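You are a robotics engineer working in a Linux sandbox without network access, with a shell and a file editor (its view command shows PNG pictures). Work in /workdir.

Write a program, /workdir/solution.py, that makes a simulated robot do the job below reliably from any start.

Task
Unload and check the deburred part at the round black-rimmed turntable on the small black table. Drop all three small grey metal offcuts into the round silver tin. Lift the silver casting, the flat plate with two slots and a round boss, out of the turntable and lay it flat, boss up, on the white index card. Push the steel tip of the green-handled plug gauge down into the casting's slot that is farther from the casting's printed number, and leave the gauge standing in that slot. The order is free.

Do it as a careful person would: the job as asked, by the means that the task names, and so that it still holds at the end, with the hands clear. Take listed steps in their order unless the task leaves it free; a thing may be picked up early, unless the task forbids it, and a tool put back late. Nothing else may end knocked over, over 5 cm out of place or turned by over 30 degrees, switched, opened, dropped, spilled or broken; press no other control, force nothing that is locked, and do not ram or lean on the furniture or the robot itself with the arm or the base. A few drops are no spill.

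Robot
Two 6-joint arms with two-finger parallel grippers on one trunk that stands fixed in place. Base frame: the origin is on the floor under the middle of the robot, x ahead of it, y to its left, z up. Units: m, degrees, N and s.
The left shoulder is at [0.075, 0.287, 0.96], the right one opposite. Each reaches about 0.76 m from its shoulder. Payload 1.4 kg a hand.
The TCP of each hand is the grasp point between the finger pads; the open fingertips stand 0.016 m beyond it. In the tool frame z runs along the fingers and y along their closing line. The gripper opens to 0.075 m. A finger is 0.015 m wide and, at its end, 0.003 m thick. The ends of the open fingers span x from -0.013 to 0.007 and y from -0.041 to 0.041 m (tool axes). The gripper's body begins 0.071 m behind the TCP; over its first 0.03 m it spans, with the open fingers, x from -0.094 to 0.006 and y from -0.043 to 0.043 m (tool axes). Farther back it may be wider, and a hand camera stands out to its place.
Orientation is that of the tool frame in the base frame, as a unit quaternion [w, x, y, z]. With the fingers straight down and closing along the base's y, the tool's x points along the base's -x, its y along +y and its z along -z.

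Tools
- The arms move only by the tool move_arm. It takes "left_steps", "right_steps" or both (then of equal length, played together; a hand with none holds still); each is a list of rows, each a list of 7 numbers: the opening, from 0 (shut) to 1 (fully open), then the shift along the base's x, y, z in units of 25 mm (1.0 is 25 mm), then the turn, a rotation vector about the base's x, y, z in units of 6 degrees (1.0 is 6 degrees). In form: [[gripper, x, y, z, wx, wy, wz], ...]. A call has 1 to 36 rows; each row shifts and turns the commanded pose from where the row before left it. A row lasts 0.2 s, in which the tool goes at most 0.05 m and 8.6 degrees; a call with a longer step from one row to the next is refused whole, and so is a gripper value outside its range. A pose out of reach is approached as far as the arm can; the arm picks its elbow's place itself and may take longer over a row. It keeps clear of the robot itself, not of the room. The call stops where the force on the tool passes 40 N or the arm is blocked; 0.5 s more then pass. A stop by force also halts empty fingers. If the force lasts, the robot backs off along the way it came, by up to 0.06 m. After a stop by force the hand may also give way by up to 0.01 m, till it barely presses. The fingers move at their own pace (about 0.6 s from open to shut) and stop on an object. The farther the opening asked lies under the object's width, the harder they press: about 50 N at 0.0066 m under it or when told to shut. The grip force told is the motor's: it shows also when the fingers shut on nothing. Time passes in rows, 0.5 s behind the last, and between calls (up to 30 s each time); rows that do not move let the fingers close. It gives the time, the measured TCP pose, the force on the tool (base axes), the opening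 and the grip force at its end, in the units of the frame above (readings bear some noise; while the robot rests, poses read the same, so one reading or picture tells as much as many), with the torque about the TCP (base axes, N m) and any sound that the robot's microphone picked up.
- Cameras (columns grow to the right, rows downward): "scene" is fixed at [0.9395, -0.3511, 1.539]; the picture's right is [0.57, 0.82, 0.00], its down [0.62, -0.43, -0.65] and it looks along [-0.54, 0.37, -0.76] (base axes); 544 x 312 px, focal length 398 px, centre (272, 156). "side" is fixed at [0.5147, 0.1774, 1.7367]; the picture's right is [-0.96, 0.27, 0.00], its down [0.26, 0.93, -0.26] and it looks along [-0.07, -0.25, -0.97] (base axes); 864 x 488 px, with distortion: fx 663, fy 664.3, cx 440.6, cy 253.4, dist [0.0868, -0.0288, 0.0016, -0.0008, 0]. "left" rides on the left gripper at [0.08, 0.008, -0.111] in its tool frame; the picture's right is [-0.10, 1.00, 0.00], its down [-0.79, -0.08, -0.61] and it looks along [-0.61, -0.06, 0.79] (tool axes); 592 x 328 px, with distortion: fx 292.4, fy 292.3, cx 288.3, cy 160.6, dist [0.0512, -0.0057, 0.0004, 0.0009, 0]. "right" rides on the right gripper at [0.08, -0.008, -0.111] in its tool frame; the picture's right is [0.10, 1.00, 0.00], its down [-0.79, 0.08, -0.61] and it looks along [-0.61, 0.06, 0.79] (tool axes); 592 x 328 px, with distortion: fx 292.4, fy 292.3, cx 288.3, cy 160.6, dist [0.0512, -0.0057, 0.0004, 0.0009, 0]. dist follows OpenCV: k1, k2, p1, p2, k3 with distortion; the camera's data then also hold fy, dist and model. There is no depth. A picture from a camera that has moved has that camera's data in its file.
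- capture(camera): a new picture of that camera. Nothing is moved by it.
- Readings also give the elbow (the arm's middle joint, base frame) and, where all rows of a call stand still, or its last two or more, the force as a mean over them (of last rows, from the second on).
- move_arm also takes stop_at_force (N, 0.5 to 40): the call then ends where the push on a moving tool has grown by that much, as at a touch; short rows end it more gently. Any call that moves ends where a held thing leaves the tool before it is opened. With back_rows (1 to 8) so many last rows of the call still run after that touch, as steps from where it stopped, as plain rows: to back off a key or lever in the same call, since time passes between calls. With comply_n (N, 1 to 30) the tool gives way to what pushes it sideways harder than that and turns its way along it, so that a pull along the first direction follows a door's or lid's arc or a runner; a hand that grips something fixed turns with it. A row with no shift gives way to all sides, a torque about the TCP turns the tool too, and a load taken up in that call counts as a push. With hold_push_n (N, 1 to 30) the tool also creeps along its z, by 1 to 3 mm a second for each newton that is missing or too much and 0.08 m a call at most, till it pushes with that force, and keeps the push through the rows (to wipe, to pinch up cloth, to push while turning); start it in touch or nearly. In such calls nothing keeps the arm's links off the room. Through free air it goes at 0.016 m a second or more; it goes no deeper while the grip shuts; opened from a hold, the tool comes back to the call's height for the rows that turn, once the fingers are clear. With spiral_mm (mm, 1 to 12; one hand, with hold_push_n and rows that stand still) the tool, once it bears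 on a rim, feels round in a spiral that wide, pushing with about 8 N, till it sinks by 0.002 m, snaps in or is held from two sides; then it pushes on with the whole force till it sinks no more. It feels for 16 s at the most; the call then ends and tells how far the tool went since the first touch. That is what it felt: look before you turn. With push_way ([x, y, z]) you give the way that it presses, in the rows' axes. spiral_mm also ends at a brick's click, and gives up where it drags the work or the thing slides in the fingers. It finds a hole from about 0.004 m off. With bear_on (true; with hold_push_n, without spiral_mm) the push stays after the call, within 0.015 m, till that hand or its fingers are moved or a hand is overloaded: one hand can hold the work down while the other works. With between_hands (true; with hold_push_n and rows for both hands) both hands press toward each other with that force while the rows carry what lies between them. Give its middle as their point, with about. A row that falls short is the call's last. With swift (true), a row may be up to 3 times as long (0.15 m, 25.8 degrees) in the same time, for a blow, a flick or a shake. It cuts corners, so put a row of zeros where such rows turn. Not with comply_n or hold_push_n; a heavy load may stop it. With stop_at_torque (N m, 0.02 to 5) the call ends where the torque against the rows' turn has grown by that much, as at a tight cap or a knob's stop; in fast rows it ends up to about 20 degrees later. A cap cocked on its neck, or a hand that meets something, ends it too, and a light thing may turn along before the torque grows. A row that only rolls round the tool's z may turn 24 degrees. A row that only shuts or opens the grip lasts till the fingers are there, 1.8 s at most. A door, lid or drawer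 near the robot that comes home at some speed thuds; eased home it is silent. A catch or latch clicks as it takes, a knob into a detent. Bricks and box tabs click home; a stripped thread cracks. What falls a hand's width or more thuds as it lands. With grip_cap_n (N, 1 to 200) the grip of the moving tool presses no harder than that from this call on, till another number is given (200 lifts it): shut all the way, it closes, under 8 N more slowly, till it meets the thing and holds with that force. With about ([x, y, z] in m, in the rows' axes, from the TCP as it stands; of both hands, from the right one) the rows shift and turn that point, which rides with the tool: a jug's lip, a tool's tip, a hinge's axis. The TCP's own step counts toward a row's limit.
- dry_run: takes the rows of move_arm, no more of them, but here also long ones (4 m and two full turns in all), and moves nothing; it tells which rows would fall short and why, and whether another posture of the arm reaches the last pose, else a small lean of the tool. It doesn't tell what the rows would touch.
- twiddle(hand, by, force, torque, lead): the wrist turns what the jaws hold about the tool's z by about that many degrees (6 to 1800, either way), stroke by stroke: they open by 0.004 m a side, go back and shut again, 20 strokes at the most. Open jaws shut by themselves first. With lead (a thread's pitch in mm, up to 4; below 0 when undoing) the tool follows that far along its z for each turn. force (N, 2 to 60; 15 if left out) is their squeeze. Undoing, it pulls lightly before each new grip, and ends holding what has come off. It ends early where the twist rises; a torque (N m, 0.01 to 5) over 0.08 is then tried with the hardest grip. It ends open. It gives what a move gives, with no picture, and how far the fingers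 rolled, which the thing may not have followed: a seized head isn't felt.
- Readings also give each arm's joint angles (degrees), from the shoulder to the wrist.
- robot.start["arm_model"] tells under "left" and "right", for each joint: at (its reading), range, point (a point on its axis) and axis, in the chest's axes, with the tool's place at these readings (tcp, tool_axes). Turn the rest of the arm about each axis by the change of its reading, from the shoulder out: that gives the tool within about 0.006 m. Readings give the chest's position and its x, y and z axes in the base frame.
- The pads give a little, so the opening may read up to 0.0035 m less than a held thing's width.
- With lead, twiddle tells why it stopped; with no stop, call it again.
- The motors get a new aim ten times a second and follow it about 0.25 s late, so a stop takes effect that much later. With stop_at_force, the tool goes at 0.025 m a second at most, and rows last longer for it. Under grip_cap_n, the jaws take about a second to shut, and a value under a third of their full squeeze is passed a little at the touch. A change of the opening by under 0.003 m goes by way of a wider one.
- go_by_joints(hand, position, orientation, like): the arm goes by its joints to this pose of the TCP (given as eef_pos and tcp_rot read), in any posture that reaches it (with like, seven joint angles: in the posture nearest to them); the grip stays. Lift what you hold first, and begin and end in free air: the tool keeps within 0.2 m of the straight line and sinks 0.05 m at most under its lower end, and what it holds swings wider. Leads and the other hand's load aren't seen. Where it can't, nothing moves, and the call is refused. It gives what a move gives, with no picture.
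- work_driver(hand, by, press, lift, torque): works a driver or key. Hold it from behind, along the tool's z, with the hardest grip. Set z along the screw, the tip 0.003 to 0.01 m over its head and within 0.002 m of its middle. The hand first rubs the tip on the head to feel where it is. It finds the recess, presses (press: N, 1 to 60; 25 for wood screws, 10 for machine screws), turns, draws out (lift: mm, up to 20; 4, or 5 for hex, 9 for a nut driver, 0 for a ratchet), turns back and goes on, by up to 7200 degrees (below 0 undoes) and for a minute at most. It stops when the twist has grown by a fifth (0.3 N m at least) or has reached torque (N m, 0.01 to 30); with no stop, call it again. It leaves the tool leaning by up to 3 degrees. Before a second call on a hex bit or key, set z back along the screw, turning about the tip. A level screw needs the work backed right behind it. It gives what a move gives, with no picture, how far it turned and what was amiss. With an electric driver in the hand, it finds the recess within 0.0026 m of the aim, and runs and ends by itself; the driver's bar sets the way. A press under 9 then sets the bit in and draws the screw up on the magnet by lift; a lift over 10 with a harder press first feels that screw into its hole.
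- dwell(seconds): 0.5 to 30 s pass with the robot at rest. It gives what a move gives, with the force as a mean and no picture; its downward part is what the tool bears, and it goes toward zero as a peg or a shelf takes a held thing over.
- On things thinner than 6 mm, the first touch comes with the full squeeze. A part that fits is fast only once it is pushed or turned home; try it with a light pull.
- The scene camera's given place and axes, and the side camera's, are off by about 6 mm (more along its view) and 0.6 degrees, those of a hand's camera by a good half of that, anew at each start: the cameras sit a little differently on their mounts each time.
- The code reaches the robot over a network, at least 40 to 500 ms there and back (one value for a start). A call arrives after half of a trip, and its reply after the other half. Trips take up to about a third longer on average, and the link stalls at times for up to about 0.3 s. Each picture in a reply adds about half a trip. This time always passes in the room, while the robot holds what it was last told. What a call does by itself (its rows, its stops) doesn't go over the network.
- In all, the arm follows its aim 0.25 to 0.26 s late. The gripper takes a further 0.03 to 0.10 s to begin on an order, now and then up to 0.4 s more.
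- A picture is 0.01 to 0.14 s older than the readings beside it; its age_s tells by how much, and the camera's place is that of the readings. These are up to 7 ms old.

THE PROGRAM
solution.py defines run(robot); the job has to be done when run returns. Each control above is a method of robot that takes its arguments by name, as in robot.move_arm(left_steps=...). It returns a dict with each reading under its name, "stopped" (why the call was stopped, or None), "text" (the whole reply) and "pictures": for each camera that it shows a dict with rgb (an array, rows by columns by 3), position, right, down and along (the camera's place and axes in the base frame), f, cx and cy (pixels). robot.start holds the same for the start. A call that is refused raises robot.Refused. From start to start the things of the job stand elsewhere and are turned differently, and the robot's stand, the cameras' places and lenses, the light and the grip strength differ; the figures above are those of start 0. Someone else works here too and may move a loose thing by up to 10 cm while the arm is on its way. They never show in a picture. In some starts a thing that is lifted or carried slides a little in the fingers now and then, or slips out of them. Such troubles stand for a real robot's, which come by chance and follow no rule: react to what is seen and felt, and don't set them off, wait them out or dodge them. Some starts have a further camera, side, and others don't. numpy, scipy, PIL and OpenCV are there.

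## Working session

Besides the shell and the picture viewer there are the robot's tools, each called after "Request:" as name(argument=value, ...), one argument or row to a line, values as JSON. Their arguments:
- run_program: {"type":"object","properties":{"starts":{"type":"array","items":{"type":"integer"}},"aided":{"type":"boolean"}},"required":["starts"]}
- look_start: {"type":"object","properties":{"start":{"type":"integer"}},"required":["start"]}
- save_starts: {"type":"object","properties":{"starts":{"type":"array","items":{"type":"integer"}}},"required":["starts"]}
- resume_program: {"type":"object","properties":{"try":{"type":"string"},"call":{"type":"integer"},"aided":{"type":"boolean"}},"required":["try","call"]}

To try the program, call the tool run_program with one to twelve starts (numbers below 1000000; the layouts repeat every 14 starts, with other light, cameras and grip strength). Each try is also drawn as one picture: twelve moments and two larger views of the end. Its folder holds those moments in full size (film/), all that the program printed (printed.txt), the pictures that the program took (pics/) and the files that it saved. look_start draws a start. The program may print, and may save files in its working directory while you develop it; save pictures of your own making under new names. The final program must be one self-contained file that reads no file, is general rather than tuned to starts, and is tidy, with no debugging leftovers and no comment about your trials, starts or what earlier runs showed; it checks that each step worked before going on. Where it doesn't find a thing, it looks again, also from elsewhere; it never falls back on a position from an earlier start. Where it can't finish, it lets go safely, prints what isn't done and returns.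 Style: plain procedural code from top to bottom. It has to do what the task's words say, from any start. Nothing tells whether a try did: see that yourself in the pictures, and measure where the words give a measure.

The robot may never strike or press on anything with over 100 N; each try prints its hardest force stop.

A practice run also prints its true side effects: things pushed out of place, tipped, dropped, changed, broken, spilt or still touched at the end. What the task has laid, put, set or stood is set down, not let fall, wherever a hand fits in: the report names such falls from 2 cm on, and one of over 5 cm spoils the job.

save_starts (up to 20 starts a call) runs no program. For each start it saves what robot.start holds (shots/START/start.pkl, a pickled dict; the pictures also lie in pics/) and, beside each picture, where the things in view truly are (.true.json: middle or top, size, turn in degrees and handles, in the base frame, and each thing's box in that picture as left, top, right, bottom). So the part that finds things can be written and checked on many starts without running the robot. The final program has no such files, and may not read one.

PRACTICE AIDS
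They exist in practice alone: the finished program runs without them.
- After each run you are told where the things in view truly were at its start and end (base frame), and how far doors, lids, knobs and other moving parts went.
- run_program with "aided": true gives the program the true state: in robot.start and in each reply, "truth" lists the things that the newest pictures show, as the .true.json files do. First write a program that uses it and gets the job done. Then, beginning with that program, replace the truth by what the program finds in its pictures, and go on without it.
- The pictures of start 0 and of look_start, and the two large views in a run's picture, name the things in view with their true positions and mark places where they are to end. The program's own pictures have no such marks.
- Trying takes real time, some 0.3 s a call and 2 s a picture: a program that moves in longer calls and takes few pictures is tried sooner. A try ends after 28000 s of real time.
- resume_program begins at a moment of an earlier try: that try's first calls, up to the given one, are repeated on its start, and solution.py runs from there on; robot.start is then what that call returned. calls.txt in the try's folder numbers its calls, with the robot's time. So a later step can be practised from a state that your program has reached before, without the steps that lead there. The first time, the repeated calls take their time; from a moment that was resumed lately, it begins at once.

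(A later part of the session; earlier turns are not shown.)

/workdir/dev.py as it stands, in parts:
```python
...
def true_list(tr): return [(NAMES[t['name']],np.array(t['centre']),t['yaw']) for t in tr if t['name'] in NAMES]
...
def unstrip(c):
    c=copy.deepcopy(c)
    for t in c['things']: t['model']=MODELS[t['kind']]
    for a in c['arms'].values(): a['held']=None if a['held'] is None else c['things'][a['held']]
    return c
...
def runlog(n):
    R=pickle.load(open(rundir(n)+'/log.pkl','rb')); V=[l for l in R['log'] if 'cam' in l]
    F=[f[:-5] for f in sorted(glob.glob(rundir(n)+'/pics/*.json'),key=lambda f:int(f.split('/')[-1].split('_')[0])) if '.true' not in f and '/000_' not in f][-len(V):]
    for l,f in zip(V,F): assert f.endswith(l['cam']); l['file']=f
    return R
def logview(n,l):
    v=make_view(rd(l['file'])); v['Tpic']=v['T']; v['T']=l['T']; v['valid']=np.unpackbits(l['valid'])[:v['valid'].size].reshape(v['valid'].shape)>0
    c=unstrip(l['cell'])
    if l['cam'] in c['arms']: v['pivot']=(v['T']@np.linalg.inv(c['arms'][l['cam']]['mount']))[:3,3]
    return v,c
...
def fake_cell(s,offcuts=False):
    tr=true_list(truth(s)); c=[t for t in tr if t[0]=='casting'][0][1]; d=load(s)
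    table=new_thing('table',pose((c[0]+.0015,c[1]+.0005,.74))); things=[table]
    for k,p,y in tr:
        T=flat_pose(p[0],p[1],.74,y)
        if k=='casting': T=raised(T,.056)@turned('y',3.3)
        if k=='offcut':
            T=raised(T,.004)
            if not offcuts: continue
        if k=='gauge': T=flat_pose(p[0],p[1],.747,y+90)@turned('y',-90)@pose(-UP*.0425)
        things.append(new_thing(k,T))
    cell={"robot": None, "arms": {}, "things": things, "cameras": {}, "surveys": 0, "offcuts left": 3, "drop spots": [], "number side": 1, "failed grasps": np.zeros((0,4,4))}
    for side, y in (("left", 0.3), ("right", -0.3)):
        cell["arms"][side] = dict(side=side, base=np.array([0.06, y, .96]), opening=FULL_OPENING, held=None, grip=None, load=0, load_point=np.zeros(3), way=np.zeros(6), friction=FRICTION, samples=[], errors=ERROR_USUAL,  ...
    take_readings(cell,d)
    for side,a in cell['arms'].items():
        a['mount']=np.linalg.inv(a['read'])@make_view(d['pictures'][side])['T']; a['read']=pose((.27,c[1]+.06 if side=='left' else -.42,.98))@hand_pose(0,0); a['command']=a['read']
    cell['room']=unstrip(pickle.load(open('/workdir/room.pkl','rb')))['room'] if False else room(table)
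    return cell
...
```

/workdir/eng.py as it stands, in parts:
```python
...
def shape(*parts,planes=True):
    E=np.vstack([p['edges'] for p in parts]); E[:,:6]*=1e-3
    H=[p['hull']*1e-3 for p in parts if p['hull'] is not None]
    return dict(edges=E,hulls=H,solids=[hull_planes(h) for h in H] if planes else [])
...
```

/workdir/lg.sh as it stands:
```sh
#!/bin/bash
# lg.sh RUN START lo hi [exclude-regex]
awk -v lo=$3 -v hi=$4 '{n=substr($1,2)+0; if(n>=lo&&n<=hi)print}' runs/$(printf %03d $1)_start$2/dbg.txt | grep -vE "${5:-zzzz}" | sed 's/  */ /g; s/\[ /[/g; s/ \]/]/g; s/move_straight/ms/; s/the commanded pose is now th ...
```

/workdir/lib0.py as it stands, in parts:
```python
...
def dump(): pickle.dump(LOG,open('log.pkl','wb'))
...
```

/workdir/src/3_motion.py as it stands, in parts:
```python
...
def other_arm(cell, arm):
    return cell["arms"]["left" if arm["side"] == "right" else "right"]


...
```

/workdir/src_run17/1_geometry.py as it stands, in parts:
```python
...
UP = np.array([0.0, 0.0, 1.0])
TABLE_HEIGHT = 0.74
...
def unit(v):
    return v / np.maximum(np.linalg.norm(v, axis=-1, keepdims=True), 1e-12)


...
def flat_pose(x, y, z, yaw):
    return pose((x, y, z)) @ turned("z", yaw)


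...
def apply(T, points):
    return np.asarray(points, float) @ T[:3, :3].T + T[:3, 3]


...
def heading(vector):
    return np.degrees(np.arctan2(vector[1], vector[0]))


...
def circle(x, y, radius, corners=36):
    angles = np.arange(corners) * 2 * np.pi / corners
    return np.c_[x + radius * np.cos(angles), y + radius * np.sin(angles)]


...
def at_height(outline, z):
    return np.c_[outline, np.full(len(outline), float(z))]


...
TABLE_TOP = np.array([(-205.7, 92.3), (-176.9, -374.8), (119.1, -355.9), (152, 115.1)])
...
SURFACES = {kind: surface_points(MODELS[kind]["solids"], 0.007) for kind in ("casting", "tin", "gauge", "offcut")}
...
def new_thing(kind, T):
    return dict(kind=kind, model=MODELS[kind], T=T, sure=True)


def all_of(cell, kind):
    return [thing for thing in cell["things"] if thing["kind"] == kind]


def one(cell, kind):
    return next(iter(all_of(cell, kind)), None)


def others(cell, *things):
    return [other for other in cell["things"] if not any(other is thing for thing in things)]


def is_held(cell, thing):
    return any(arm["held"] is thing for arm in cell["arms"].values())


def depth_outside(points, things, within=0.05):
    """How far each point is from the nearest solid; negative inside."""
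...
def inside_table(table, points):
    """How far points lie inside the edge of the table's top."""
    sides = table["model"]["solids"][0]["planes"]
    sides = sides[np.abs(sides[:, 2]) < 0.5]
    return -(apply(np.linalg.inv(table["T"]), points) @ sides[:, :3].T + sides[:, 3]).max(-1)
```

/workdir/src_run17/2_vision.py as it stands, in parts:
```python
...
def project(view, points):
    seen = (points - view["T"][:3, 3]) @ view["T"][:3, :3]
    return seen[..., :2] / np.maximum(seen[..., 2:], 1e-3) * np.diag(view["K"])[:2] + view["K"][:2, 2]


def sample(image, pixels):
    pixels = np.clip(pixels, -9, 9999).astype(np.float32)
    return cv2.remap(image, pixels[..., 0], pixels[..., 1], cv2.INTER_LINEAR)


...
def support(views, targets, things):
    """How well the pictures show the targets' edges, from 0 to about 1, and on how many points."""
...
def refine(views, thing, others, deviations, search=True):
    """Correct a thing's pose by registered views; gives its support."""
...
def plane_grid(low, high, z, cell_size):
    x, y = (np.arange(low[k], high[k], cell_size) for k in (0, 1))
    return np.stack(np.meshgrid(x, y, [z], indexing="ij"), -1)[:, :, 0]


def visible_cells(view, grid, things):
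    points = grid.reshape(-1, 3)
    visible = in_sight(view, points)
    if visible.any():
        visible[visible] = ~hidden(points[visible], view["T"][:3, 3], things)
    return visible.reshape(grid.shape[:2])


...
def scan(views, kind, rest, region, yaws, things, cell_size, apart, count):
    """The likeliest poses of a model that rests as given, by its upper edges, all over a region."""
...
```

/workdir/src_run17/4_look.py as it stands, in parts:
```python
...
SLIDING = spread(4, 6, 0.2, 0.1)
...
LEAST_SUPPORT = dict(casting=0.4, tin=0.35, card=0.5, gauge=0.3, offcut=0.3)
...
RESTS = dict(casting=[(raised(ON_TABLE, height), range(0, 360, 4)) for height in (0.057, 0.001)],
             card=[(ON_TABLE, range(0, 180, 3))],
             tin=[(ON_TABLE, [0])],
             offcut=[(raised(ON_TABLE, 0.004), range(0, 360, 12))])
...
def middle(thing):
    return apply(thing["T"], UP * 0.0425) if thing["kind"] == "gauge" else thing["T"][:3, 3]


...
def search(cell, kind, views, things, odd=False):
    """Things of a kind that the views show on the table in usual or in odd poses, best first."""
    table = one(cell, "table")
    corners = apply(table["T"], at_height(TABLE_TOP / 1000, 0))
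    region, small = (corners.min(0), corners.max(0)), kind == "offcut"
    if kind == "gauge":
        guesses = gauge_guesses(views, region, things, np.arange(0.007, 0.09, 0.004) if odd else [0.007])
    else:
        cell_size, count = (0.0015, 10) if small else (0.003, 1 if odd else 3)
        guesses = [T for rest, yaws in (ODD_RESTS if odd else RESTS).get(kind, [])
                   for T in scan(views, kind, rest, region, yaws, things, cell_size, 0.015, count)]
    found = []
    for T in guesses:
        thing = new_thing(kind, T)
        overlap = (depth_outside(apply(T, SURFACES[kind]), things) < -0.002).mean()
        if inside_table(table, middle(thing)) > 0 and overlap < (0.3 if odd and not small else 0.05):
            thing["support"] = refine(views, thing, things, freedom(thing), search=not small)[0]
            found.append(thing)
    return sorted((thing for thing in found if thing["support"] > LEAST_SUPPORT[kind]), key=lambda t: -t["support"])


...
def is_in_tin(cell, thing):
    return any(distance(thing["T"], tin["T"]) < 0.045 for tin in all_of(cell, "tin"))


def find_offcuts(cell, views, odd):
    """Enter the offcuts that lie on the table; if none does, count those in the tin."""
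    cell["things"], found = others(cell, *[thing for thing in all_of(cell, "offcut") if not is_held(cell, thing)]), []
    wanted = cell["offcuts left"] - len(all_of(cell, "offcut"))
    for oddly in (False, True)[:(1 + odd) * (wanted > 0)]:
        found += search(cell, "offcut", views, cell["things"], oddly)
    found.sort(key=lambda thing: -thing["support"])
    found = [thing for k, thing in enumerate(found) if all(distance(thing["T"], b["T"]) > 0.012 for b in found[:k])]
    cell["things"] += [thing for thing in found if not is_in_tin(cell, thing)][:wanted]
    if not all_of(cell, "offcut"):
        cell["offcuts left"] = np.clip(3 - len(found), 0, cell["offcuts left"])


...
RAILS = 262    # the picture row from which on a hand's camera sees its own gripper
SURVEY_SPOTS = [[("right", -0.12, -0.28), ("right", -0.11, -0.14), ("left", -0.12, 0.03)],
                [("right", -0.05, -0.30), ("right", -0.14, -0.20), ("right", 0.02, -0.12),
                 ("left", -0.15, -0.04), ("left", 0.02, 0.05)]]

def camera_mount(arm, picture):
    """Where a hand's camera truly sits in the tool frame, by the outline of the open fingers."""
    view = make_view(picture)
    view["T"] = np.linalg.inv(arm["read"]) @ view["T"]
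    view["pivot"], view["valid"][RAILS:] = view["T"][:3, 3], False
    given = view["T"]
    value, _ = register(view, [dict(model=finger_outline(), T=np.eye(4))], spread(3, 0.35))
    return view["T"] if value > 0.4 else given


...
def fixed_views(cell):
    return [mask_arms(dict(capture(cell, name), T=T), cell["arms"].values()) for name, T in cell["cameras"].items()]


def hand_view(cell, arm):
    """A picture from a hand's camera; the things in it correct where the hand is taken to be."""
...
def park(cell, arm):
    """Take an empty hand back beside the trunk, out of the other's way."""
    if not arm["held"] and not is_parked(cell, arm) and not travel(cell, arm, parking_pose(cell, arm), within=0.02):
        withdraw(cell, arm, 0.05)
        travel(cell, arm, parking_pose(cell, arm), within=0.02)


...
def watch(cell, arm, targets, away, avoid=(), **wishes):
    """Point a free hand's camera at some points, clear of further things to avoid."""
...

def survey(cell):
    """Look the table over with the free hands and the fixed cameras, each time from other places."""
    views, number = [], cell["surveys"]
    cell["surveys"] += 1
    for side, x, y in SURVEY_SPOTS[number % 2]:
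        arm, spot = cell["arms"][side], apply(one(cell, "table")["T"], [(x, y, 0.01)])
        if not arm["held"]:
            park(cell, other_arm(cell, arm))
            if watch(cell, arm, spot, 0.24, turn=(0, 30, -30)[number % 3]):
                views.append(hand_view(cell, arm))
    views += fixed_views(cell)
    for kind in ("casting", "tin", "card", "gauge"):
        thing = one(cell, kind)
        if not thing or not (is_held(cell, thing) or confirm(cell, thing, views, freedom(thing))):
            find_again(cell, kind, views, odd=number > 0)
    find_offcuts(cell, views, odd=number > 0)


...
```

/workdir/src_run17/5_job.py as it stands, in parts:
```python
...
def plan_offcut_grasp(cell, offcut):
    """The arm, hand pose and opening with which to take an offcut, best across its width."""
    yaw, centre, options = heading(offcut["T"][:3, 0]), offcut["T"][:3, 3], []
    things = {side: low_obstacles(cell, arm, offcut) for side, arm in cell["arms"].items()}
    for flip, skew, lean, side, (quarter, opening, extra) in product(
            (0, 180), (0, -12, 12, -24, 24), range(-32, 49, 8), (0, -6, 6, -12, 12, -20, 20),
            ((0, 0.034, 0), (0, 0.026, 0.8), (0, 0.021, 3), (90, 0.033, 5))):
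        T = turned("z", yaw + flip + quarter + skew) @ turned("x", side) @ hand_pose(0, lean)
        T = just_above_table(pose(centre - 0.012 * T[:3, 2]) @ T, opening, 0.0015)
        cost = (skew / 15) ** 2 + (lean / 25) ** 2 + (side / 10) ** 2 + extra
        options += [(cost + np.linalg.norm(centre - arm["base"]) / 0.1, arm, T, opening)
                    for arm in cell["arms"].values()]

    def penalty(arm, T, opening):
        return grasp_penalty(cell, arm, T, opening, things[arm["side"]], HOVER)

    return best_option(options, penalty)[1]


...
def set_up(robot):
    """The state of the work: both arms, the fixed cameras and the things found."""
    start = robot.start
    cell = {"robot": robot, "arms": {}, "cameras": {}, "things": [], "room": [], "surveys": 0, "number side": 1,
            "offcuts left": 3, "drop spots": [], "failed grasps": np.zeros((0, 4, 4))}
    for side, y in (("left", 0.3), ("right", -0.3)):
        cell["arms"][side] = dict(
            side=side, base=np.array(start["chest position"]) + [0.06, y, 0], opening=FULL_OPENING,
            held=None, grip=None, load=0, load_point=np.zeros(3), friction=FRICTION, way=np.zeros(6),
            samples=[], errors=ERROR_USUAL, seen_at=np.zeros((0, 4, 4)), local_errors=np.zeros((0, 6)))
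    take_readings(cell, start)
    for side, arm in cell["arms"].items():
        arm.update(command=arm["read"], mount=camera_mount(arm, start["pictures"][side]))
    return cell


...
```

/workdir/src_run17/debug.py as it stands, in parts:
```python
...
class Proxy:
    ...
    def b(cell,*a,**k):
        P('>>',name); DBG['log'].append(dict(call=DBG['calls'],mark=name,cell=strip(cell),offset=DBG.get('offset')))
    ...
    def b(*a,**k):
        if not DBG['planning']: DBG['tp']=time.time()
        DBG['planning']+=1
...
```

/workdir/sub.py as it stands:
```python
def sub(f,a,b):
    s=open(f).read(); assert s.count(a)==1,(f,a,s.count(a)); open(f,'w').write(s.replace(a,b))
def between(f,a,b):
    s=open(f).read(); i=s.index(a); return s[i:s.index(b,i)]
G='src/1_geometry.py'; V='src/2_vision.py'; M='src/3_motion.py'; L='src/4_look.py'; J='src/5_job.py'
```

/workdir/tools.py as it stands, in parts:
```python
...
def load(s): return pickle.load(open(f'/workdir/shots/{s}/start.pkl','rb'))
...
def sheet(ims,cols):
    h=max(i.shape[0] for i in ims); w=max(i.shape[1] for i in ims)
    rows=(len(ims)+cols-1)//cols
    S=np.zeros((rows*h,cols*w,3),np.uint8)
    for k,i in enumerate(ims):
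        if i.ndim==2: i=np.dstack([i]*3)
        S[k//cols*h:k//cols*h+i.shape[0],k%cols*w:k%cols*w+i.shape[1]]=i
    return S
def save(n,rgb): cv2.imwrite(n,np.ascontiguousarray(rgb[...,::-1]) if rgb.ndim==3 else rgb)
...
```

View /workdir/v/a.png

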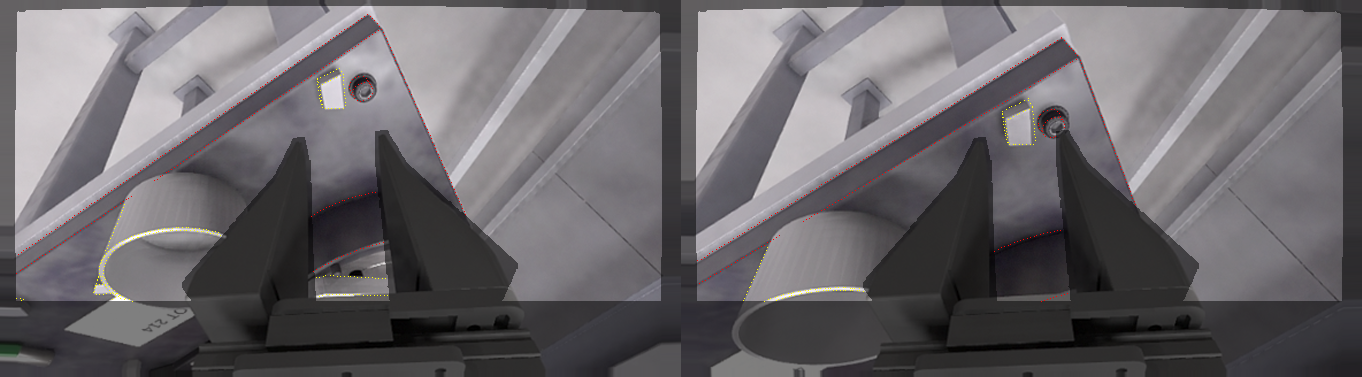

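```bash
cd /workdir && cat > t24.py <<'EOF'
from dev import *
def surveys(n):
    R=runlog(n)['log']
    for i,l in enumerate(R):
        if l.get('mark')=='survey':
            vs=[]
            for m in R[i+1:]:
                if 'cam' not in m: break
                if vs and vs[-1]['cam'] in('scene','side') and m['cam']!='side': break
                vs.append(m)
            nxt=next(m for m in R[i+1+len(vs):])
            yield l,vs,nxt
def weakest(views,t,things):
    M=np.zeros((2,2)); N=np.zeros((2,2)); parts=[]
    E=t['model']['edges']; d=np.abs(unit(E[:,3:6]-E[:,:3]))[:,0]>.9
    return [support(views,[dict(t,model=dict(t['model'],edges=E[k]))],things)[0] for k in (d,~d)]
def contrast(views,t,things):
    out=[]
    for v in views:
        c=t['T'][:3,3]; top=c[2]*2-TABLE_HEIGHT
        if not visible_cells(v,np.array([[[c[0],c[1],top]]]),things).all(): continue
        g=v['tone'][...,:3].mean(2); ins=np.array([c+t['T'][:3,0]*k for k in(-.004,0,.004)]); ins[:,2]=top
        ring=at_height(circle(c[0],c[1],.02,16),TABLE_HEIGHT)
        out.append(sample(g,project(v,ins[None])).mean()-np.median(sample(g,project(v,ring[None]))))
    return np.array(out)
if __name__=='__main__':
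  res=[]
  for n in sys.argv[2:]:
    for l,vs,nxt in surveys(n):
        views=[logview(n,m)[0] for m in vs]; cell=unstrip(nxt['cell']); cell['things']=others(cell,*all_of(cell,'offcut'))
        tr=[c+l['offset'] for m in vs for k,c,y in true_list(m['truth'] or []) if k=='offcut']
        LEAST_SUPPORT['offcut']=.2
        for odd in (0,1):
            for t in search(cell,'offcut',views,cell['things'],odd):
                d=min([np.linalg.norm(c-middle(t)) for c in tr]+[1]); w=weakest(views,t,cell['things']); c=contrast(views,t,cell['things'])
                res.append((n,l['call'],odd,d,is_in_tin(cell,t),t['support'],*w,c,middle(t)-one(cell,'table')['T'][:3,3]))
  pickle.dump(res,open(sys.argv[1],'wb'))
EOF
(python3 t24.py /tmp/a.pkl 17:10 17:0 17:2 17:4 15:0 15:1 15:2 &  python3 t24.py /tmp/b.pkl 17:6 17:7 17:11 17:12 15:3 15:5 15:8 15:9 15:13; wait) 2>&1 | tail -5
python3 - <<'EOF'
import pickle,numpy as np
np.set_printoptions(precision=1,suppress=True,linewidth=200)
R=pickle.load(open('/tmp/a.pkl','rb'))+pickle.load(open('/tmp/b.pkl','rb'))
T=[r for r in R if r[3]<.004 and not r[4] and not r[2]]; F=[r for r in R if r[3]>.015 and not r[4]]
print(len(T),len(F))
f=lambda r:print(r[0],r[1],'odd' if r[2] else '   ','d %.0f'%(r[3]*1e3),'sup %.2f long %.2f ends %.2f'%r[5:8],r[8],(r[9][:2]*1e3).round())
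for r in sorted(T,key=lambda r:min(r[6:8]))[:10]: f(r)
print()
for r in sorted(F,key=lambda r:-r[5])[:12]: f(r)
print()
for r in sorted(F,key=lambda r:-min(r[6:8]))[:10]: f(r)
EOF
```

```text
53 279
17:10 0     d 1 sup 0.51 long 0.69 ends 0.19 [3.3 4.8] [-190.   52.]
15:8 0     d 0 sup 0.46 long 0.64 ends 0.20 [1.2 4.2 3.8] [-132.   27.]
17:10 84     d 2 sup 0.47 long 0.63 ends 0.23 [3.4 4.8] [-189.   57.]
17:10 280     d 3 sup 0.47 long 0.73 ends 0.27 [3.4 4.5] [-189.   55.]
17:11 0     d 1 sup 0.49 long 0.62 ends 0.34 [4.6 4.5 2.6 2.1] [ -19. -243.]
17:7 0     d 2 sup 0.60 long 0.77 ends 0.37 [3.8 4.4 4.8] [-160. -251.]
17:6 0     d 1 sup 0.55 long 0.64 ends 0.37 [2.3 4.  3.6 4. ] [-148. -255.]
15:5 0     d 2 sup 0.50 long 0.58 ends 0.38 [1.4 4.2 4.1 4.1] [-141.   24.]
17:4 0     d 1 sup 0.47 long 0.55 ends 0.39 [1.6 4.  3.9] [-136.   53.]
17:7 0     d 0 sup 0.62 long 0.70 ends 0.39 [1.9 1.8 4.7 3.7] [-102.   63.]

17:0 0 odd d 119 sup 0.54 long 0.72 ends 0.18 [-0.9 -1.2] [-31. 101.]
15:0 0 odd d 120 sup 0.53 long 0.71 ends 0.16 [-0.8 -1.3] [-31. 101.]
15:8 0 odd d 156 sup 0.52 long 0.66 ends 0.15 [-1.4] [  5. 101.]
17:2 0 odd d 199 sup 0.50 long 0.59 ends 0.35 [-0.8] [ 28. 103.]
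15:9 0     d 76 sup 0.49 long 0.73 ends -0.14 [] [-106. -318.]
15:8 0 odd d 145 sup 0.49 long 0.64 ends 0.13 [-2.2] [ -8. 101.]
17:6 0     d 283 sup 0.49 long 0.49 ends 0.20 [0.8] [125. -31.]
15:0 161 odd d 277 sup 0.49 long 0.68 ends -0.00 [ 1.6 -2.3] [  61. -250.]
15:9 0 odd d 133 sup 0.47 long 0.52 ends -0.06 [-3.7] [  39. -338.]
15:5 0 odd d 140 sup 0.47 long 0.67 ends 0.14 [-2.5] [  71. -346.]
15:3 0 odd d 236 sup 0.46 long 0.67 ends 0.09 [0.3] [129. -62.]
15:9 0 odd d 168 sup 0.46 long 0.59 ends -0.20 [0.8] [  70. -356.]

17:11 0     d 66 sup 0.41 long 0.43 ends 0.38 [-5.6] [-182.   65.]
17:2 0 odd d 199 sup 0.50 long 0.59 ends 0.35 [-0.8] [ 28. 103.]
15:9 0 odd d 131 sup 0.41 long 0.50 ends 0.35 [-0.2 -0.2] [  67. -249.]
17:11 122     d 264 sup 0.43 long 0.38 ends 0.35 [0.1] [134. -61.]
17:2 0 odd d 184 sup 0.39 long 0.49 ends 0.34 [-1.] [ 12. 101.]
17:10 303     d 56 sup 0.32 long 0.30 ends 0.33 [-1.9 -4.1] [-188.  -45.]
17:0 77 odd d 296 sup 0.34 long 0.40 ends 0.30 [-0.4 -1.6] [  93. -257.]
15:2 0 odd d 188 sup 0.33 long 0.37 ends 0.29 [-0.7] [ 17. 101.]
17:2 0 odd d 204 sup 0.33 long 0.39 ends 0.27 [-1.] [ 33. 103.]
17:11 0     d 239 sup 0.45 long 0.50 ends 0.27 [0.2] [134. -60.]
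```

```bash
cd /workdir && cat > t25.py <<'EOF'
from t24 import *
R=pickle.load(open('/tmp/a.pkl','rb'))+pickle.load(open('/tmp/b.pkl','rb'))
T=[r for r in R if r[3]<.004 and not r[4] and not r[2]]; F=[r for r in R if r[3]>.015 and not r[4] and r[5]>.3]
m=lambda r:r[8].mean() if len(r[8]) else 0
f=lambda r:print(r[0],r[1],'odd' if r[2] else '   ','d %.0f'%(r[3]*1e3),'sup %.2f long %.2f ends %.2f'%r[5:8],r[8],(r[9][:2]*1e3).round())
for r in sorted(T,key=m)[:8]: f(r)
print(len(F))
for r in sorted(F,key=lambda r:-m(r))[:10]: f(r)
print('tin')
for r in [r for r in R if r[4] and r[5]>.3]: f(r)
EOF
python3 t25.py
```

```text
15:3 0     d 1 sup 0.56 long 0.61 ends 0.43 [2.32 2.97 3.13] [-88.  69.]
17:7 0     d 0 sup 0.62 long 0.70 ends 0.39 [1.86 1.81 4.74 3.71] [-102.   63.]
15:8 0     d 0 sup 0.46 long 0.64 ends 0.20 [1.21 4.18 3.76] [-132.   27.]
17:4 0     d 1 sup 0.47 long 0.55 ends 0.39 [1.55 4.01 3.91] [-136.   53.]
17:6 0     d 1 sup 0.62 long 0.70 ends 0.47 [1.38 4.01 4.17 3.37] [-150.   39.]
17:12 0     d 1 sup 0.52 long 0.59 ends 0.42 [1.4  3.85 4.46] [-125.   55.]
15:0 0     d 1 sup 0.62 long 0.62 ends 0.51 [2.31 4.29 3.65] [-148.   80.]
17:0 0     d 1 sup 0.65 long 0.68 ends 0.52 [2.25 4.37 3.67] [-148.   80.]
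116
15:1 0     d 238 sup 0.32 long 0.48 ends 0.01 [6.26] [103.  31.]
15:0 124 odd d 202 sup 0.35 long 0.50 ends 0.06 [3.68 6.47] [-44. 100.]
17:10 303     d 24 sup 0.43 long 0.35 ends -0.06 [3.8] [-191.   85.]
15:2 0     d 258 sup 0.36 long 0.48 ends -0.03 [3.46] [  97. -339.]
17:2 0     d 258 sup 0.36 long 0.48 ends -0.03 [3.45] [  97. -339.]
15:2 327     d 359 sup 0.37 long 0.48 ends -0.08 [3.26] [  97. -339.]
15:0 161     d 184 sup 0.30 long 0.26 ends 0.23 [-2.36  7.05  4.63] [ -37. -218.]
17:4 0 odd d 248 sup 0.41 long 0.61 ends -0.36 [1.92] [ 91. -44.]
17:12 50 odd d 221 sup 0.34 long 0.45 ends 0.14 [3.04 0.05] [ 104. -268.]
17:12 50 odd d 221 sup 0.30 long 0.33 ends 0.25 [1.73 0.54] [ 105. -255.]
tin
17:10 74     d 4 sup 0.41 long 0.44 ends 0.40 [ 2.77  4.28  3.11 -0.9 ] [-152.  -89.]
17:10 122     d 4 sup 0.44 long 0.57 ends 0.32 [-0.05  2.59 -1.04] [-153.  -91.]
17:10 280     d 5 sup 0.49 long 0.60 ends 0.39 [ 3.31  4.93 -0.86] [-153.  -92.]
17:0 77     d 28 sup 0.36 long 0.16 ends 0.45 [2.96] [-137.  -62.]
17:0 164     d 19 sup 0.42 long 0.68 ends 0.16 [5.12] [-173.  -78.]
17:0 164     d 6 sup 0.32 long -0.15 ends 0.56 [] [-184.  -55.]
17:0 164     d 16 sup 0.31 long 0.46 ends 0.11 [0.38 1.63] [-186.  -71.]
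15:0 124     d 5 sup 0.48 long 0.63 ends 0.26 [2.36] [-134.  -81.]
15:0 124     d 19 sup 0.36 long 0.43 ends 0.23 [-5.83] [-128.  -64.]
15:0 223     d 4 sup 0.33 long 0.41 ends 0.23 [3.23 3.58 0.6 ] [-155.  -77.]
15:2 327     d 41 sup 0.45 long 0.70 ends -0.18 [] [-129. -113.]
15:2 327     d 5 sup 0.35 long 0.34 ends 0.31 [ 1.29 -0.56] [-137.  -69.]
17:7 0     d 91 sup 0.33 long 0.58 ends 0.00 [-1.67  1.16] [-127. -102.]
17:11 81     d 5 sup 0.53 long 0.57 ends 0.41 [ 1.41 -0.17] [-154.  -84.]
17:11 81     d 22 sup 0.37 long 0.32 ends 0.32 [2.91 1.49] [-140.  -60.]
17:11 81     d 21 sup 0.31 long 0.52 ends 0.23 [-3.44  1.27] [-129.  -95.]
17:11 122     d 5 sup 0.55 long 0.56 ends 0.40 [ 4.49 -0.23] [-154.  -84.]
17:11 122     d 16 sup 0.35 long 0.39 ends 0.17 [] [-186. -103.]
17:12 50 odd d 6 sup 0.33 long 0.38 ends 0.23 [ 0.83 -2.57] [-177.  -90.]
15:3 56     d 4 sup 0.51 long 0.63 ends 0.31 [ 4.32 -0.36 -0.49] [-153.  -85.]
15:8 0     d 103 sup 0.55 long 0.56 ends 0.35 [-0.31] [-173.  -74.]
15:8 0     d 69 sup 0.31 long 0.52 ends -0.19 [-0.6] [-143.  -95.]
15:13 84     d 4 sup 0.45 long 0.48 ends 0.35 [3.95 1.97] [-157.  -61.]
15:13 84     d 15 sup 0.32 long 0.28 ends 0.23 [-1.78  0.2 ] [-137.  -95.]
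```

```bash
cd /workdir && python3 - <<'EOF'
s=open('t24.py').read()
s=s.replace("out.append(sample(g,project(v,ins[None])).mean()-np.median(sample(g,project(v,ring[None]))))","""grid=apply(things[0]['T'],plane_grid((-.18,-.35),(.12,.09),0,.01)); vis=visible_cells(v,grid,things)
        i=sample(g,project(v,ins[None])).mean(); out.append((i,np.median(sample(g,project(v,ring[None]))),np.median(sample(g,project(v,grid))[vis])))""")
open('t24.py','w').write(s)
EOF
(python3 t24.py /tmp/a.pkl 17:10 17:0 17:2 17:4 15:0 15:1 15:2 &  python3 t24.py /tmp/b.pkl 17:6 17:7 17:11 17:12 15:3 15:5 15:8 15:9 15:13; wait) 2>&1 | tail -5
cat > t25.py <<'EOF'
from t24 import *
R=pickle.load(open('/tmp/a.pkl','rb'))+pickle.load(open('/tmp/b.pkl','rb'))
T=[r for r in R if r[3]<.004 and not r[4] and not r[2]]; F=[r for r in R if r[3]>.015 and not r[4] and r[5]>.3]
print(np.vstack([r[8] for r in T]).mean(0),np.vstack([r[8] for r in T]).std(0))
for name,ref in (('ring',lambda c:c[:,1]),('table',lambda c:c[:,2]),('min',lambda c:c[:,1:].min(1))):
    m=lambda r:(r[8][:,0]/ref(r[8])-1).mean() if len(r[8]) else 0
    print(name,np.sort([m(r) for r in T])[:6],np.sort([m(r) for r in F])[::-1][:16])
    for k in (.5,1):
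      for w in (lambda r:min(r[6:8]),lambda r:r[5],lambda r:(r[6]+r[7])/2):
        sc=lambda r:w(r)+k*np.clip(m(r),-.3,.25)
        print('  ',k,np.sort([sc(r) for r in T])[:5],np.sort([sc(r) for r in F])[::-1][:8])
EOF
python3 t25.py
```

```text
[13.48  9.52  9.34] [0.88 1.19 0.72]
ring [0.29 0.3  0.31 0.32 0.34 0.34] [ inf  inf 1.27 0.71 0.66 0.65 0.59 0.39 0.37 0.36 0.19 0.14 0.14 0.12 0.1  0.08]
   0.5 [0.32 0.33 0.35 0.39 0.47] [0.35 0.35 0.34 0.32 0.31 0.29 0.28 0.25]
   0.5 [0.58 0.59 0.59 0.6  0.62] [0.55 0.54 0.54 0.5  0.5  0.49 0.49 0.48]
   0.5 [0.55 0.55 0.57 0.59 0.61] [0.43 0.43 0.41 0.41 0.41 0.41 0.4  0.4 ]
   1 [0.44 0.45 0.48 0.52 0.59] [0.48 0.38 0.36 0.33 0.32 0.31 0.31 0.3 ]
   1 [0.71 0.72 0.72 0.72 0.74] [0.68 0.66 0.62 0.61 0.61 0.6  0.59 0.57]
   1 [0.67 0.68 0.69 0.72 0.73] [0.53 0.53 0.5  0.49 0.49 0.47 0.47 0.47]
table [0.34 0.35 0.35 0.38 0.38 0.38] [0.62 0.53 0.47 0.45 0.27 0.26 0.24 0.19 0.19 0.13 0.11 0.09 0.09 0.08 0.08 0.06]
   0.5 [0.32 0.33 0.35 0.39 0.47] [0.39 0.35 0.32 0.31 0.29 0.28 0.27 0.27]
   0.5 [0.58 0.59 0.59 0.6  0.62] [0.58 0.55 0.49 0.49 0.48 0.48 0.47 0.47]
   0.5 [0.55 0.55 0.57 0.59 0.61] [0.46 0.45 0.44 0.43 0.43 0.43 0.41 0.4 ]
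   1 [0.44 0.45 0.48 0.52 0.59] [0.48 0.43 0.38 0.36 0.33 0.31 0.31 0.31]
   1 [0.71 0.72 0.72 0.72 0.74] [0.7  0.68 0.6  0.6  0.59 0.57 0.55 0.55]
   1 [0.67 0.68 0.69 0.72 0.73] [0.58 0.53 0.5  0.49 0.48 0.48 0.47 0.46]
min [0.38 0.44 0.44 0.45 0.46 0.46] [ inf  inf 1.27 0.71 0.66 0.65 0.62 0.59 0.53 0.45 0.39 0.27 0.24 0.2  0.19 0.15]
   0.5 [0.32 0.33 0.35 0.39 0.47] [0.39 0.35 0.34 0.32 0.32 0.31 0.3  0.29]
   0.5 [0.58 0.59 0.59 0.6  0.62] [0.58 0.55 0.54 0.54 0.5  0.49 0.49 0.49]
   0.5 [0.55 0.55 0.57 0.59 0.61] [0.46 0.45 0.45 0.44 0.43 0.43 0.43 0.41]
   1 [0.44 0.45 0.48 0.52 0.59] [0.48 0.43 0.39 0.36 0.35 0.34 0.32 0.32]
   1 [0.71 0.72 0.72 0.72 0.74] [0.7  0.68 0.66 0.62 0.61 0.61 0.6  0.6 ]
   1 [0.67 0.68 0.69 0.72 0.73] [0.58 0.53 0.53 0.5  0.49 0.49 0.48 0.47]/workdir/t25.py:6: RuntimeWarning: divide by zero encountered in divide
  m=lambda r:(r[8][:,0]/ref(r[8])-1).mean() if len(r[8]) else 0
```

```bash
cd /workdir && cat > t26.py <<'EOF'
from t24 import *
ims=[]
for n in sys.argv[1:]:
    for l,vs,nxt in surveys(n):
        cell=unstrip(nxt['cell']); T=one(cell,'table'); grid=apply(T['T'],plane_grid((-.22,-.39),(.17,.13),.006,.004)); im=np.zeros((*grid.shape[:2],3),np.uint8)
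        things=[t for t in cell['things'] if t['kind']!='offcut']
        for m in vs:
            v=logview(n,m)[0]; vis=visible_cells(v,grid,things)&(inside_table(T,grid)>0)
            if m['cam'] in('left','right'): im[...,1]+=(vis*np.where(im[...,1],35,110)).astype(np.uint8)
            else: im[...,0 if m['cam']=='side' else 2]=vis*150
        im=up(im[::-1,::-1].copy(),2); cv2.putText(im,'%s %d s%d'%(n,l['call'],l['cell']['surveys']),(2,12),0,.4,(255,255,255)); ims.append(im)
save('v/a.png',sheet(ims,5))
EOF
python3 t26.py 17:10 17:0
```

```text
(no output)
```

View /workdir/v/a.png

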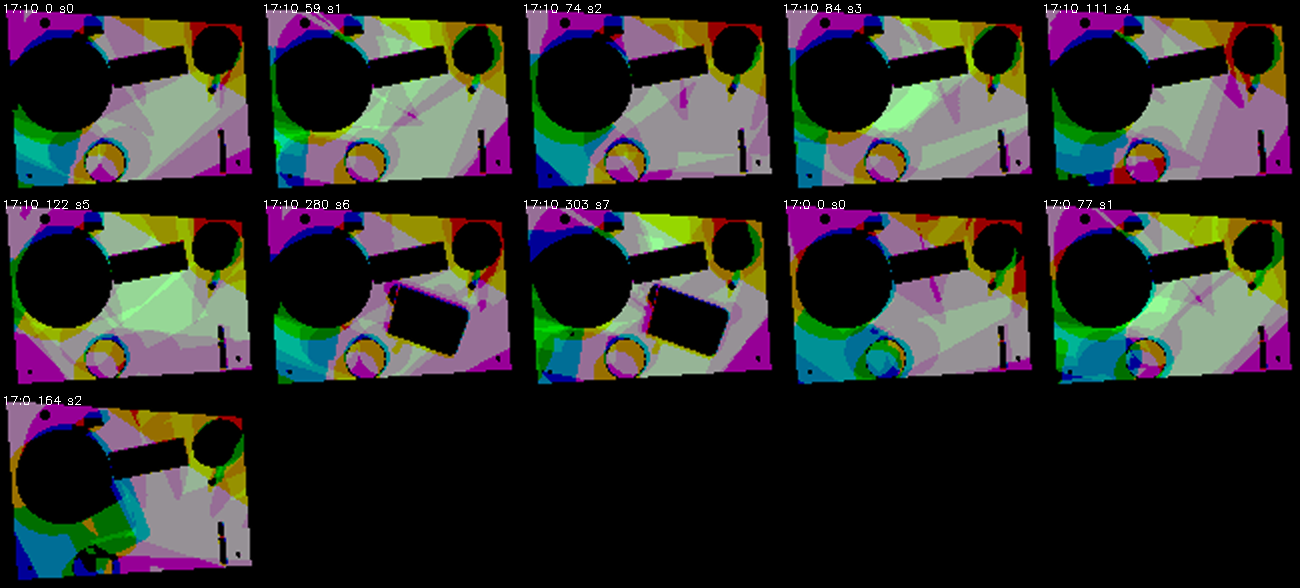

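```bash
cd /workdir && cat > t27.py <<'EOF'
from t24 import *
for n in sys.argv[1:]:
    for l,vs,nxt in surveys(n):
        views=[logview(n,m)[0] for m in vs]; cell=unstrip(nxt['cell']); things=cell['things']=others(cell,*all_of(cell,'offcut'))
        tr=[(c+l['offset'],y) for m in vs for k,c,y in true_list(m['truth'] or []) if k=='offcut' and c[1]>.2]
        if not tr: print(l['call'],'no truth'); continue
        c,y=tr[-1]; table=things[0]; corners=apply(table["T"], at_height(TABLE_TOP/1000,0))
        P=scan(views,'offcut',RESTS['offcut'][0][0],(corners.min(0),corners.max(0)),range(0,360,12),things,.0015,.015,60)
        d=[np.linalg.norm(T[:2,3]-c[:2]) for T in P]; k=int(np.argmin(d))
        t=new_thing('offcut',flat_pose(c[0],c[1],.744,y)); s=refine(views,t,things,SLIDING)
        print(l['call'],'rank',k,'d %.0f'%(d[k]*1e3),'outside table',sum(inside_table(table,T[:3,3])<0 for T in P[:k]),'true sup %.2f/%d'%s,[m['cam']+' %.2f/%d'%support([v],[t],things) for v,m in zip(views,vs)], 'moved',((middle(t)-c)*1e3).round())
EOF
python3 t27.py 17:10
```

```text
0 rank 5 d 1 outside table 0 true sup 0.48/40 ['right 0.00/0', 'right 0.48/31', 'left 0.00/0', 'scene 0.35/9', 'side 0.00/0'] moved [-0. -1. -0.]
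59 rank 36 d 1 outside table 8 true sup 0.52/16 ['right 0.00/0', 'right 0.00/0', 'right 0.00/0', 'left 0.69/7', 'left 0.00/0', 'scene 0.24/9', 'side 0.00/0'] moved [ 0. -2. -0.]
74 rank 52 d 1 outside table 7 true sup 0.18/9 ['right 0.00/0', 'right 0.00/0', 'left 0.00/0', 'scene 0.18/9', 'side 0.00/0'] moved [ 1. -0. -0.]
84 rank 4 d 2 outside table 1 true sup 0.47/37 ['right 0.00/0', 'right 0.51/28', 'right 0.00/0', 'left 0.00/0', 'left 0.00/0', 'scene 0.26/9', 'side 0.00/0'] moved [-0. -2. -0.]
111 rank 43 d 6 outside table 3 true sup 0.75/11 ['right 0.00/0', 'right 0.00/0', 'left 0.76/9', 'scene 0.26/2', 'side 0.00/0'] moved [ 1. -2. -0.]
122 rank 3 d 1 outside table 0 true sup 0.55/24 ['right 0.00/0', 'right 0.00/0', 'right 0.00/0', 'left 0.00/0', 'left 0.00/0', 'scene 0.23/9', 'side 0.68/15'] moved [ 1. -2. -0.]
280 rank 0 d 2 outside table 0 true sup 0.47/39 ['right 0.00/0', 'right 0.48/30', 'left 0.00/0', 'scene 0.31/9', 'side 0.00/0'] moved [ 0. -3. -0.]
303 rank 17 d 2 outside table 2 true sup 0.51/24 ['right 0.16/1', 'right 0.00/0', 'right 0.00/0', 'left 0.62/14', 'left 0.00/0', 'scene 0.22/9', 'side 0.00/0'] moved [ 0. -2. -0.]
```

```bash
cd /workdir && cat > /tmp/p2.py <<'EOF'
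from sub import *
sub(J,'''range(-32, 49, 8), (0, -6, 6, -12, 12, -20, 20),
            ((0, 0.034, 0), (0, 0.026, 0.8), (0, 0.021, 3), (90, 0.033, 5))):''','''range(-32, 49, 8), (0, -6, 6),
            ((0, 0.034, 0), (0, 0.026, 0.8), (0, 0.021, 3), (90, 0.036, 2.5), (90, 0.03, 4))):''')
sub(J,"(side / 10) ** 2 + extra","(side / 5) ** 2 + extra")
sub(L,'''def find_offcuts(cell, views, odd):
    """Enter the offcuts that lie on the table; if none does, count those in the tin."""
''','''def offcut_likeness(cell, views, offcut):
    """How much a find looks like an offcut: with edges both along and across it, and brighter than the table."""
    things, edges, ratios = cell["things"], offcut["model"]["edges"], []
    along = np.abs(unit(edges[:, 3:6] - edges[:, :3])[:, 0]) > 0.9
    parts = [dict(offcut, model=dict(offcut["model"], edges=edges[some])) for some in (along, ~along)]
    grid = apply(one(cell, "table")["T"], plane_grid((-0.18, -0.35), (0.12, 0.09), 0, 0.01))
    for view in views:
        tones = [sample(view["tone"], project(view, points))[visible_cells(view, points, things), :3]
                 for points in (middle(offcut)[None, None] + UP * 0.004, grid)]
        if all(map(len, tones)):
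            ratios.append(tones[0].mean() / np.median(tones[1]))
    brighter = np.clip(np.mean(ratios or 1) - 1, -0.3, 0.25)
    return np.mean([support(views, [part], things)[0] for part in parts]) + brighter / 2


def find_offcuts(cell, views, odd):
    """Enter the offcuts that lie on the table; if three surveys in a row show none, count those in the tin."""
''')
sub(L,'''    found.sort(key=lambda thing: -thing["support"])
    found = [thing for k,''','''    found = [dict(thing, support=offcut_likeness(cell, views, thing)) for thing in found]
    found = sorted((thing for thing in found if thing["support"] > 0.44), key=lambda thing: -thing["support"])
    found = [thing for k,''')
sub(L,'''    if not all_of(cell, "offcut"):
        cell["offcuts left"]''','''    cell["blank surveys"] = 0 if all_of(cell, "offcut") else cell["blank surveys"] + 1
    if cell["blank surveys"] >= 3:
        cell["offcuts left"]''')
sub(L,"(0.0015, 10) if small","(0.0015, 16) if small")
sub(L,between(L,"SURVEY_SPOTS = [","\n\n\ndef camera_mount"),'''SURVEY_SPOTS = [[(-0.12, -0.28), (-0.11, -0.14), (-0.12, 0.03)],
                [(-0.05, -0.30), (-0.14, -0.20), (0.02, -0.12), (-0.15, -0.04), (0.02, 0.05)],
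                [(-0.16, -0.34), (0.07, -0.21), (-0.17, -0.12), (-0.18, 0.06), (0.08, 0.09)]]''')
sub(L,between(L,"def survey(cell):",'    views += fixed_views(cell)'),'''def survey(cell):
    """Look the table over with the free hands and the fixed cameras, from new places and where things were lost."""
    views, number, table = [], cell["surveys"], one(cell, "table")["T"]
    cell["surveys"] += 1
    lost = [thing for thing in cell["things"] if number and not thing["sure"] and not is_held(cell, thing)]
    spots = SURVEY_SPOTS[number % 3] + [apply(np.linalg.inv(table), middle(thing))[:2] for thing in lost]
    for x, y in sorted(spots, key=lambda spot: spot[1]):
        arm = cell["arms"]["left" if y > -0.08 else "right"]
        if not arm["held"]:
            park(cell, other_arm(cell, arm))
            if watch(cell, arm, apply(table, [(x, y, 0.01)]), 0.24, turn=(0, 30, -30, 0)[number % 4]):
                views.append(hand_view(cell, arm))
''')
sub(J,'''"surveys": 0, "number side": 1,
            "offcuts left": 3, "drop spots": [], "failed grasps": np.zeros((0, 4, 4))}''','''"surveys": 0, "blank surveys": 0,
            "offcuts left": 3, "drop spots": [], "failed grasps": np.zeros((0, 4, 4)), "number side": 1}''')
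EOF
python3 /tmp/p2.py; sed -i 's/"surveys": 0, "offcuts left"/"surveys": 0, "blank surveys": 0, "offcuts left"/' dev.py
cat > t28.py <<'EOF'
from dev import *
rng=np.random.default_rng(int(sys.argv[1]))
for s in range(int(sys.argv[1]),14,2):
    cell=fake_cell(s,True); O=all_of(cell,'offcut'); out=[]
    for k in range(8):
        o=O[k%3]; T0=o['T']
        while k>=3:
            a=rng.uniform(0,6.28); o['T']=flat_pose(*(T0[:2,3]+rng.uniform(.03,.1)*np.array([np.cos(a),np.sin(a)])),.744,rng.uniform(0,360)); p=apply(o['T'],SURFACES['offcut'])
            if inside_table(one(cell,'table'),p).min()>.003 and depth_outside(p[p[:,2]>.746],others(cell,o)).min()>.004: break
        t=time.time(); r=plan_offcut_grasp(cell,o)
        if r: rel=(heading(r[1][:3,1])-heading(o['T'][:3,1])+45)%180-45; out.append('%s%d/%.0f/l%.0f/s%.0f'%(r[0]['side'][0],r[2]*1e3,rel,np.degrees(np.arcsin(-r[1][2,0])),np.degrees(np.arcsin(r[1][2,1]))))
        else: out.append('NONE%s y%.0f'%(((middle(o)-one(cell,'table')['T'][:3,3])[:2]*1e3).round(),heading(o['T'][:3,0])))
        o['T']=T0
    print(s,*out,flush=True)
EOF
(python3 t28.py 0 & python3 t28.py 1; wait)
```

```text
0 r34/0/l0/s0 r34/0/l0/s0 l34/0/l8/s0 r34/0/l16/s0 r34/0/l16/s0 l34/0/l-8/s0 r34/0/l16/s0 r36/90/l0/s0
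1 r34/0/l8/s0 r34/-12/l-8/s0 l34/-0/l0/s0 r34/0/l24/s0 r34/12/l16/s0 l34/0/l48/s0 r34/0/l32/s0 l34/12/l32/s0
3 r34/0/l0/s0 l34/0/l16/s0 l34/12/l48/s0 r34/0/l16/s0 r34/-12/l-8/s0 l34/0/l0/s0 r34/0/l0/s0 r36/90/l40/s0
5 r34/0/l0/s0 r34/0/l24/s0 l34/0/l16/s0 r34/12/l0/s0 r34/-12/l-24/s0 l34/0/l0/s0 r34/0/l0/s0 r36/90/l32/s0
2 r34/0/l8/s0 r34/0/l0/s0 l34/0/l16/s0 r34/0/l8/s0 r34/0/l8/s0 l26/24/l-16/s0 r26/0/l0/s0 r34/0/l0/s0
7 r34/0/l8/s0 r34/0/l24/s0 l26/0/l-16/s0 r34/12/l0/s0 r36/90/l32/s0 l34/-0/l0/s0 r26/12/l24/s0 r34/0/l24/s0
9 r34/0/l0/s0 r34/0/l0/s0 l34/0/l8/s0 r34/0/l24/s0 r34/-0/l8/s0 l34/0/l0/s0 r34/0/l0/s0 r34/0/l16/s0
11 r34/0/l0/s0 r34/12/l32/s0 l34/0/l32/s0 r34/0/l8/s0 r34/0/l16/s0 r34/0/l16/s0 r34/0/l0/s0 r34/0/l16/s0
4 r34/0/l0/s0 r34/0/l8/s0 l34/0/l8/s0 r26/0/l8/s0 r26/0/l0/s0 l34/-12/l40/s0 r34/-12/l16/s0 r34/0/l16/s0
13 r34/0/l8/s0 r34/0/l8/s0 l34/0/l40/s0 r34/12/l8/s0 r36/102/l-16/s0 l34/0/l16/s0 r34/0/l16/s0 r36/78/l-8/s0
6 r34/0/l8/s0 r34/0/l8/s0 l34/0/l16/s0 r34/0/l-8/s6 r34/0/l24/s0 l34/24/l48/s6 r34/0/l8/s0 r34/0/l32/s0
8 r34/0/l24/s0 r34/0/l8/s0 l34/0/l24/s0 l34/0/l40/s0 r34/0/l24/s0 l34/0/l0/s0 r34/0/l32/s0 r34/0/l16/s0
10 r34/0/l8/s0 r34/0/l16/s0 l36/90/l0/s0 r34/0/l16/s0 r34/0/l8/s0 l34/0/l16/s0 r34/0/l24/s0 r34/12/l-8/s-6
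12 r34/0/l0/s0 r34/0/l0/s0 l34/0/l8/s0 r34/0/l0/s0 r34/0/l0/s0 l34/0/l-8/s0 r34/0/l0/s0 r26/24/l-16/s0
```

```bash
cd /workdir && for s in $(seq 0 19); do python3 -c "
import pickle;print($s,'side' in pickle.load(open('shots/$s/start.pkl','rb'))['pictures'],end=' | ')"; done; echo; ./lg.sh 17 6 150 172 "  \. (table|tin|card)" | cut -c1-190
```

```text
0 True | 1 True | 2 True | 3 True | 4 True | 5 True | 6 True | 7 True | 8 True | 9 True | 10 True | 11 True | 12 True | 13 True | 14 True | 15 True | 16 True | 17 True | 18 True | 19 True | 
[150] ms right True n 1 to [594. -265. 774.] miss [0.8 -1. -0.5] [0. 0.1 -0.1] F [5.7 -0.2 -1.1] w 14.7
[151] view right e [0.3 -5.2 1.9] [1.6 -1.3 -1.8] d [-0.7 1. 0.1] [-0. 0. 0.2] tab 0.71/446 cas 0.85/144 tin 0.88/51 car 0.47/4 gau 0.59/74
[153] measure_load True sup ['0.52/69', '-0.01/8', '0.00/0'] err[2.1 1.9 7.6] yaw -117/-30.0 tilt 108.0/89 grip [-6.6 -4.6 -21.1] [0.1 -18. 3.8] w 14.7
[154] ms right True n 1 to [594. -265. 764.] miss [-0.2 0.8 -0.1] [0. -0.1 -0.1] F [-0.9 -0.1 2.2] w 14.7
[155] ms right True n 1 to [594. -265. 757.] miss [-1.3 0.1 0.1] [0.1 0. -0.] F [3.6 0.7 1.9] w 14.7
[155] lower -> True
[157] ms right True n 1 to [590. -272. 797.] miss [1.7 1.7 0.9] [0.3 -0.4 0.2] F [3.9 1. -2.6] w 35.5
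[158] view right e [0.3 -5.2 1.9] [1.7 -1.2 -1.8] d [0.1 -0.1 -0.2] [0. 0.1 -0.] tab 0.69/432 cas 0.85/167 tin 0.84/63 car 0.87/20 gau 0.32/95
[160] confirm gauge 0.42/121 err[3.5 6.3 4.6] yaw -118/-30.0 tilt 110.1/90
[160] leave -> None
[160] plan_gauge_grasp 0.1s [10.332, ['right', '[-49. 0. 63.] az 0 lean 45 side 0']]
[160] plan_gauge_turn 12.4s ['right', '[-43. 0. 45.] az 0 lean 54 side 0', '[614. -215. 747.] az 75 lean -90 side 0']
[160] >> turn_gauge
[161] travel right True n 1 to [577. -292. 795.] miss [0.5 3.1 0.8] [0.1 0.1 -0.] F [-4.8 1.8 2.4] w 35.5
[163] view right e [-1.7 -6.6 6.3] [1.2 -1. -1.1] d [-0.5 1. 1.1] [-0.4 -0.1 0.] tab 0.63/443 cas 0.74/194 tin 0.86/91 car 0.55/15 gau 0.15/70
[165] confirm gauge 0.38/116 err[1. 3.5 1.4] yaw -115/-30.0 tilt 107.4/90
[165] MOVED
[165] . casting [602. -134. 765.] sure 0.85 err[-1.2 -0.2 0.4] yaw -136/-136.0 tilt 0.6/0
[165] . gauge [597. -258. 748.] sure 0.58 err[1. 3.5 1.4] yaw -115/-30.0 tilt 107.4/90
[165] approach -> False
[165] take gauge False w 35.5 err[1. 3.5 1.4] yaw -115/-30.0 tilt 107.4/90 F [-0.3 0.6 2.2]
[165] plan_gauge_grasp 0.2s [inf, 'None']
[165] plan_gauge_turn 15.6s ['right', '[-38. 0. 29.] az 0 lean 66 side 0', '[625. -224. 747.] az 60 lean -90 side 0']
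[165] >> turn_gauge
[166] travel right True n 1 to [586. -278. 798.] miss [-0.5 1. -1.1] [0.4 -0. 0.3] F [-5.6 1.1 0.4] w 35.5
[167] view right e [-0.1 -7.5 4.6] [1.5 -1. -1.6] d [0.4 -1.6 0.1] [0.1 -0. -0.1] tab 0.57/426 cas 0.75/184 tin 0.76/98 car 0.81/20 gau 0.17/76
[169] confirm gauge 0.49/114 err[-1.3 1.4 -2.3] yaw -114/-30.0 tilt 103.8/90
[169] MOVED
[169] . casting [602. -134. 765.] sure 0.85 err[-1.2 -0.2 0.4] yaw -136/-136.0 tilt 0.6/0
[169] . gauge [595. -260. 745.] sure 0.58 err[-1.3 1.4 -2.3] yaw -114/-30.0 tilt 103.8/90
[169] approach -> False
[169] take gauge False w 35.5 err[-1.3 1.4 -2.3] yaw -114/-30.0 tilt 103.8/90 F [-5.6 1.1 0.4]
[169] plan_gauge_grasp 0.1s [inf, 'None']
[169] plan_gauge_turn 20.6s ['right', '[-38. 0. 29.] az 0 lean 66 side 0', '[623. -226. 747.] az 60 lean -90 side 0']
[169] >> turn_gauge
[170] travel right True n 1 to [585. -278. 795.] miss [0.8 -0.4 -0.1] [-0.2 -0.4 0.3] F [-3.7 -0.5 1.4] w 35.5
[171] view right e [-0.1 -7.4 4.] [1.6 -1.1 -1.7] d [-0.2 -0.4 -0.1] [0.1 -0.1 -0.1] tab 0.66/433 cas 0.76/169 tin 0.86/94 car 0.84/21 gau 0.49/70
```

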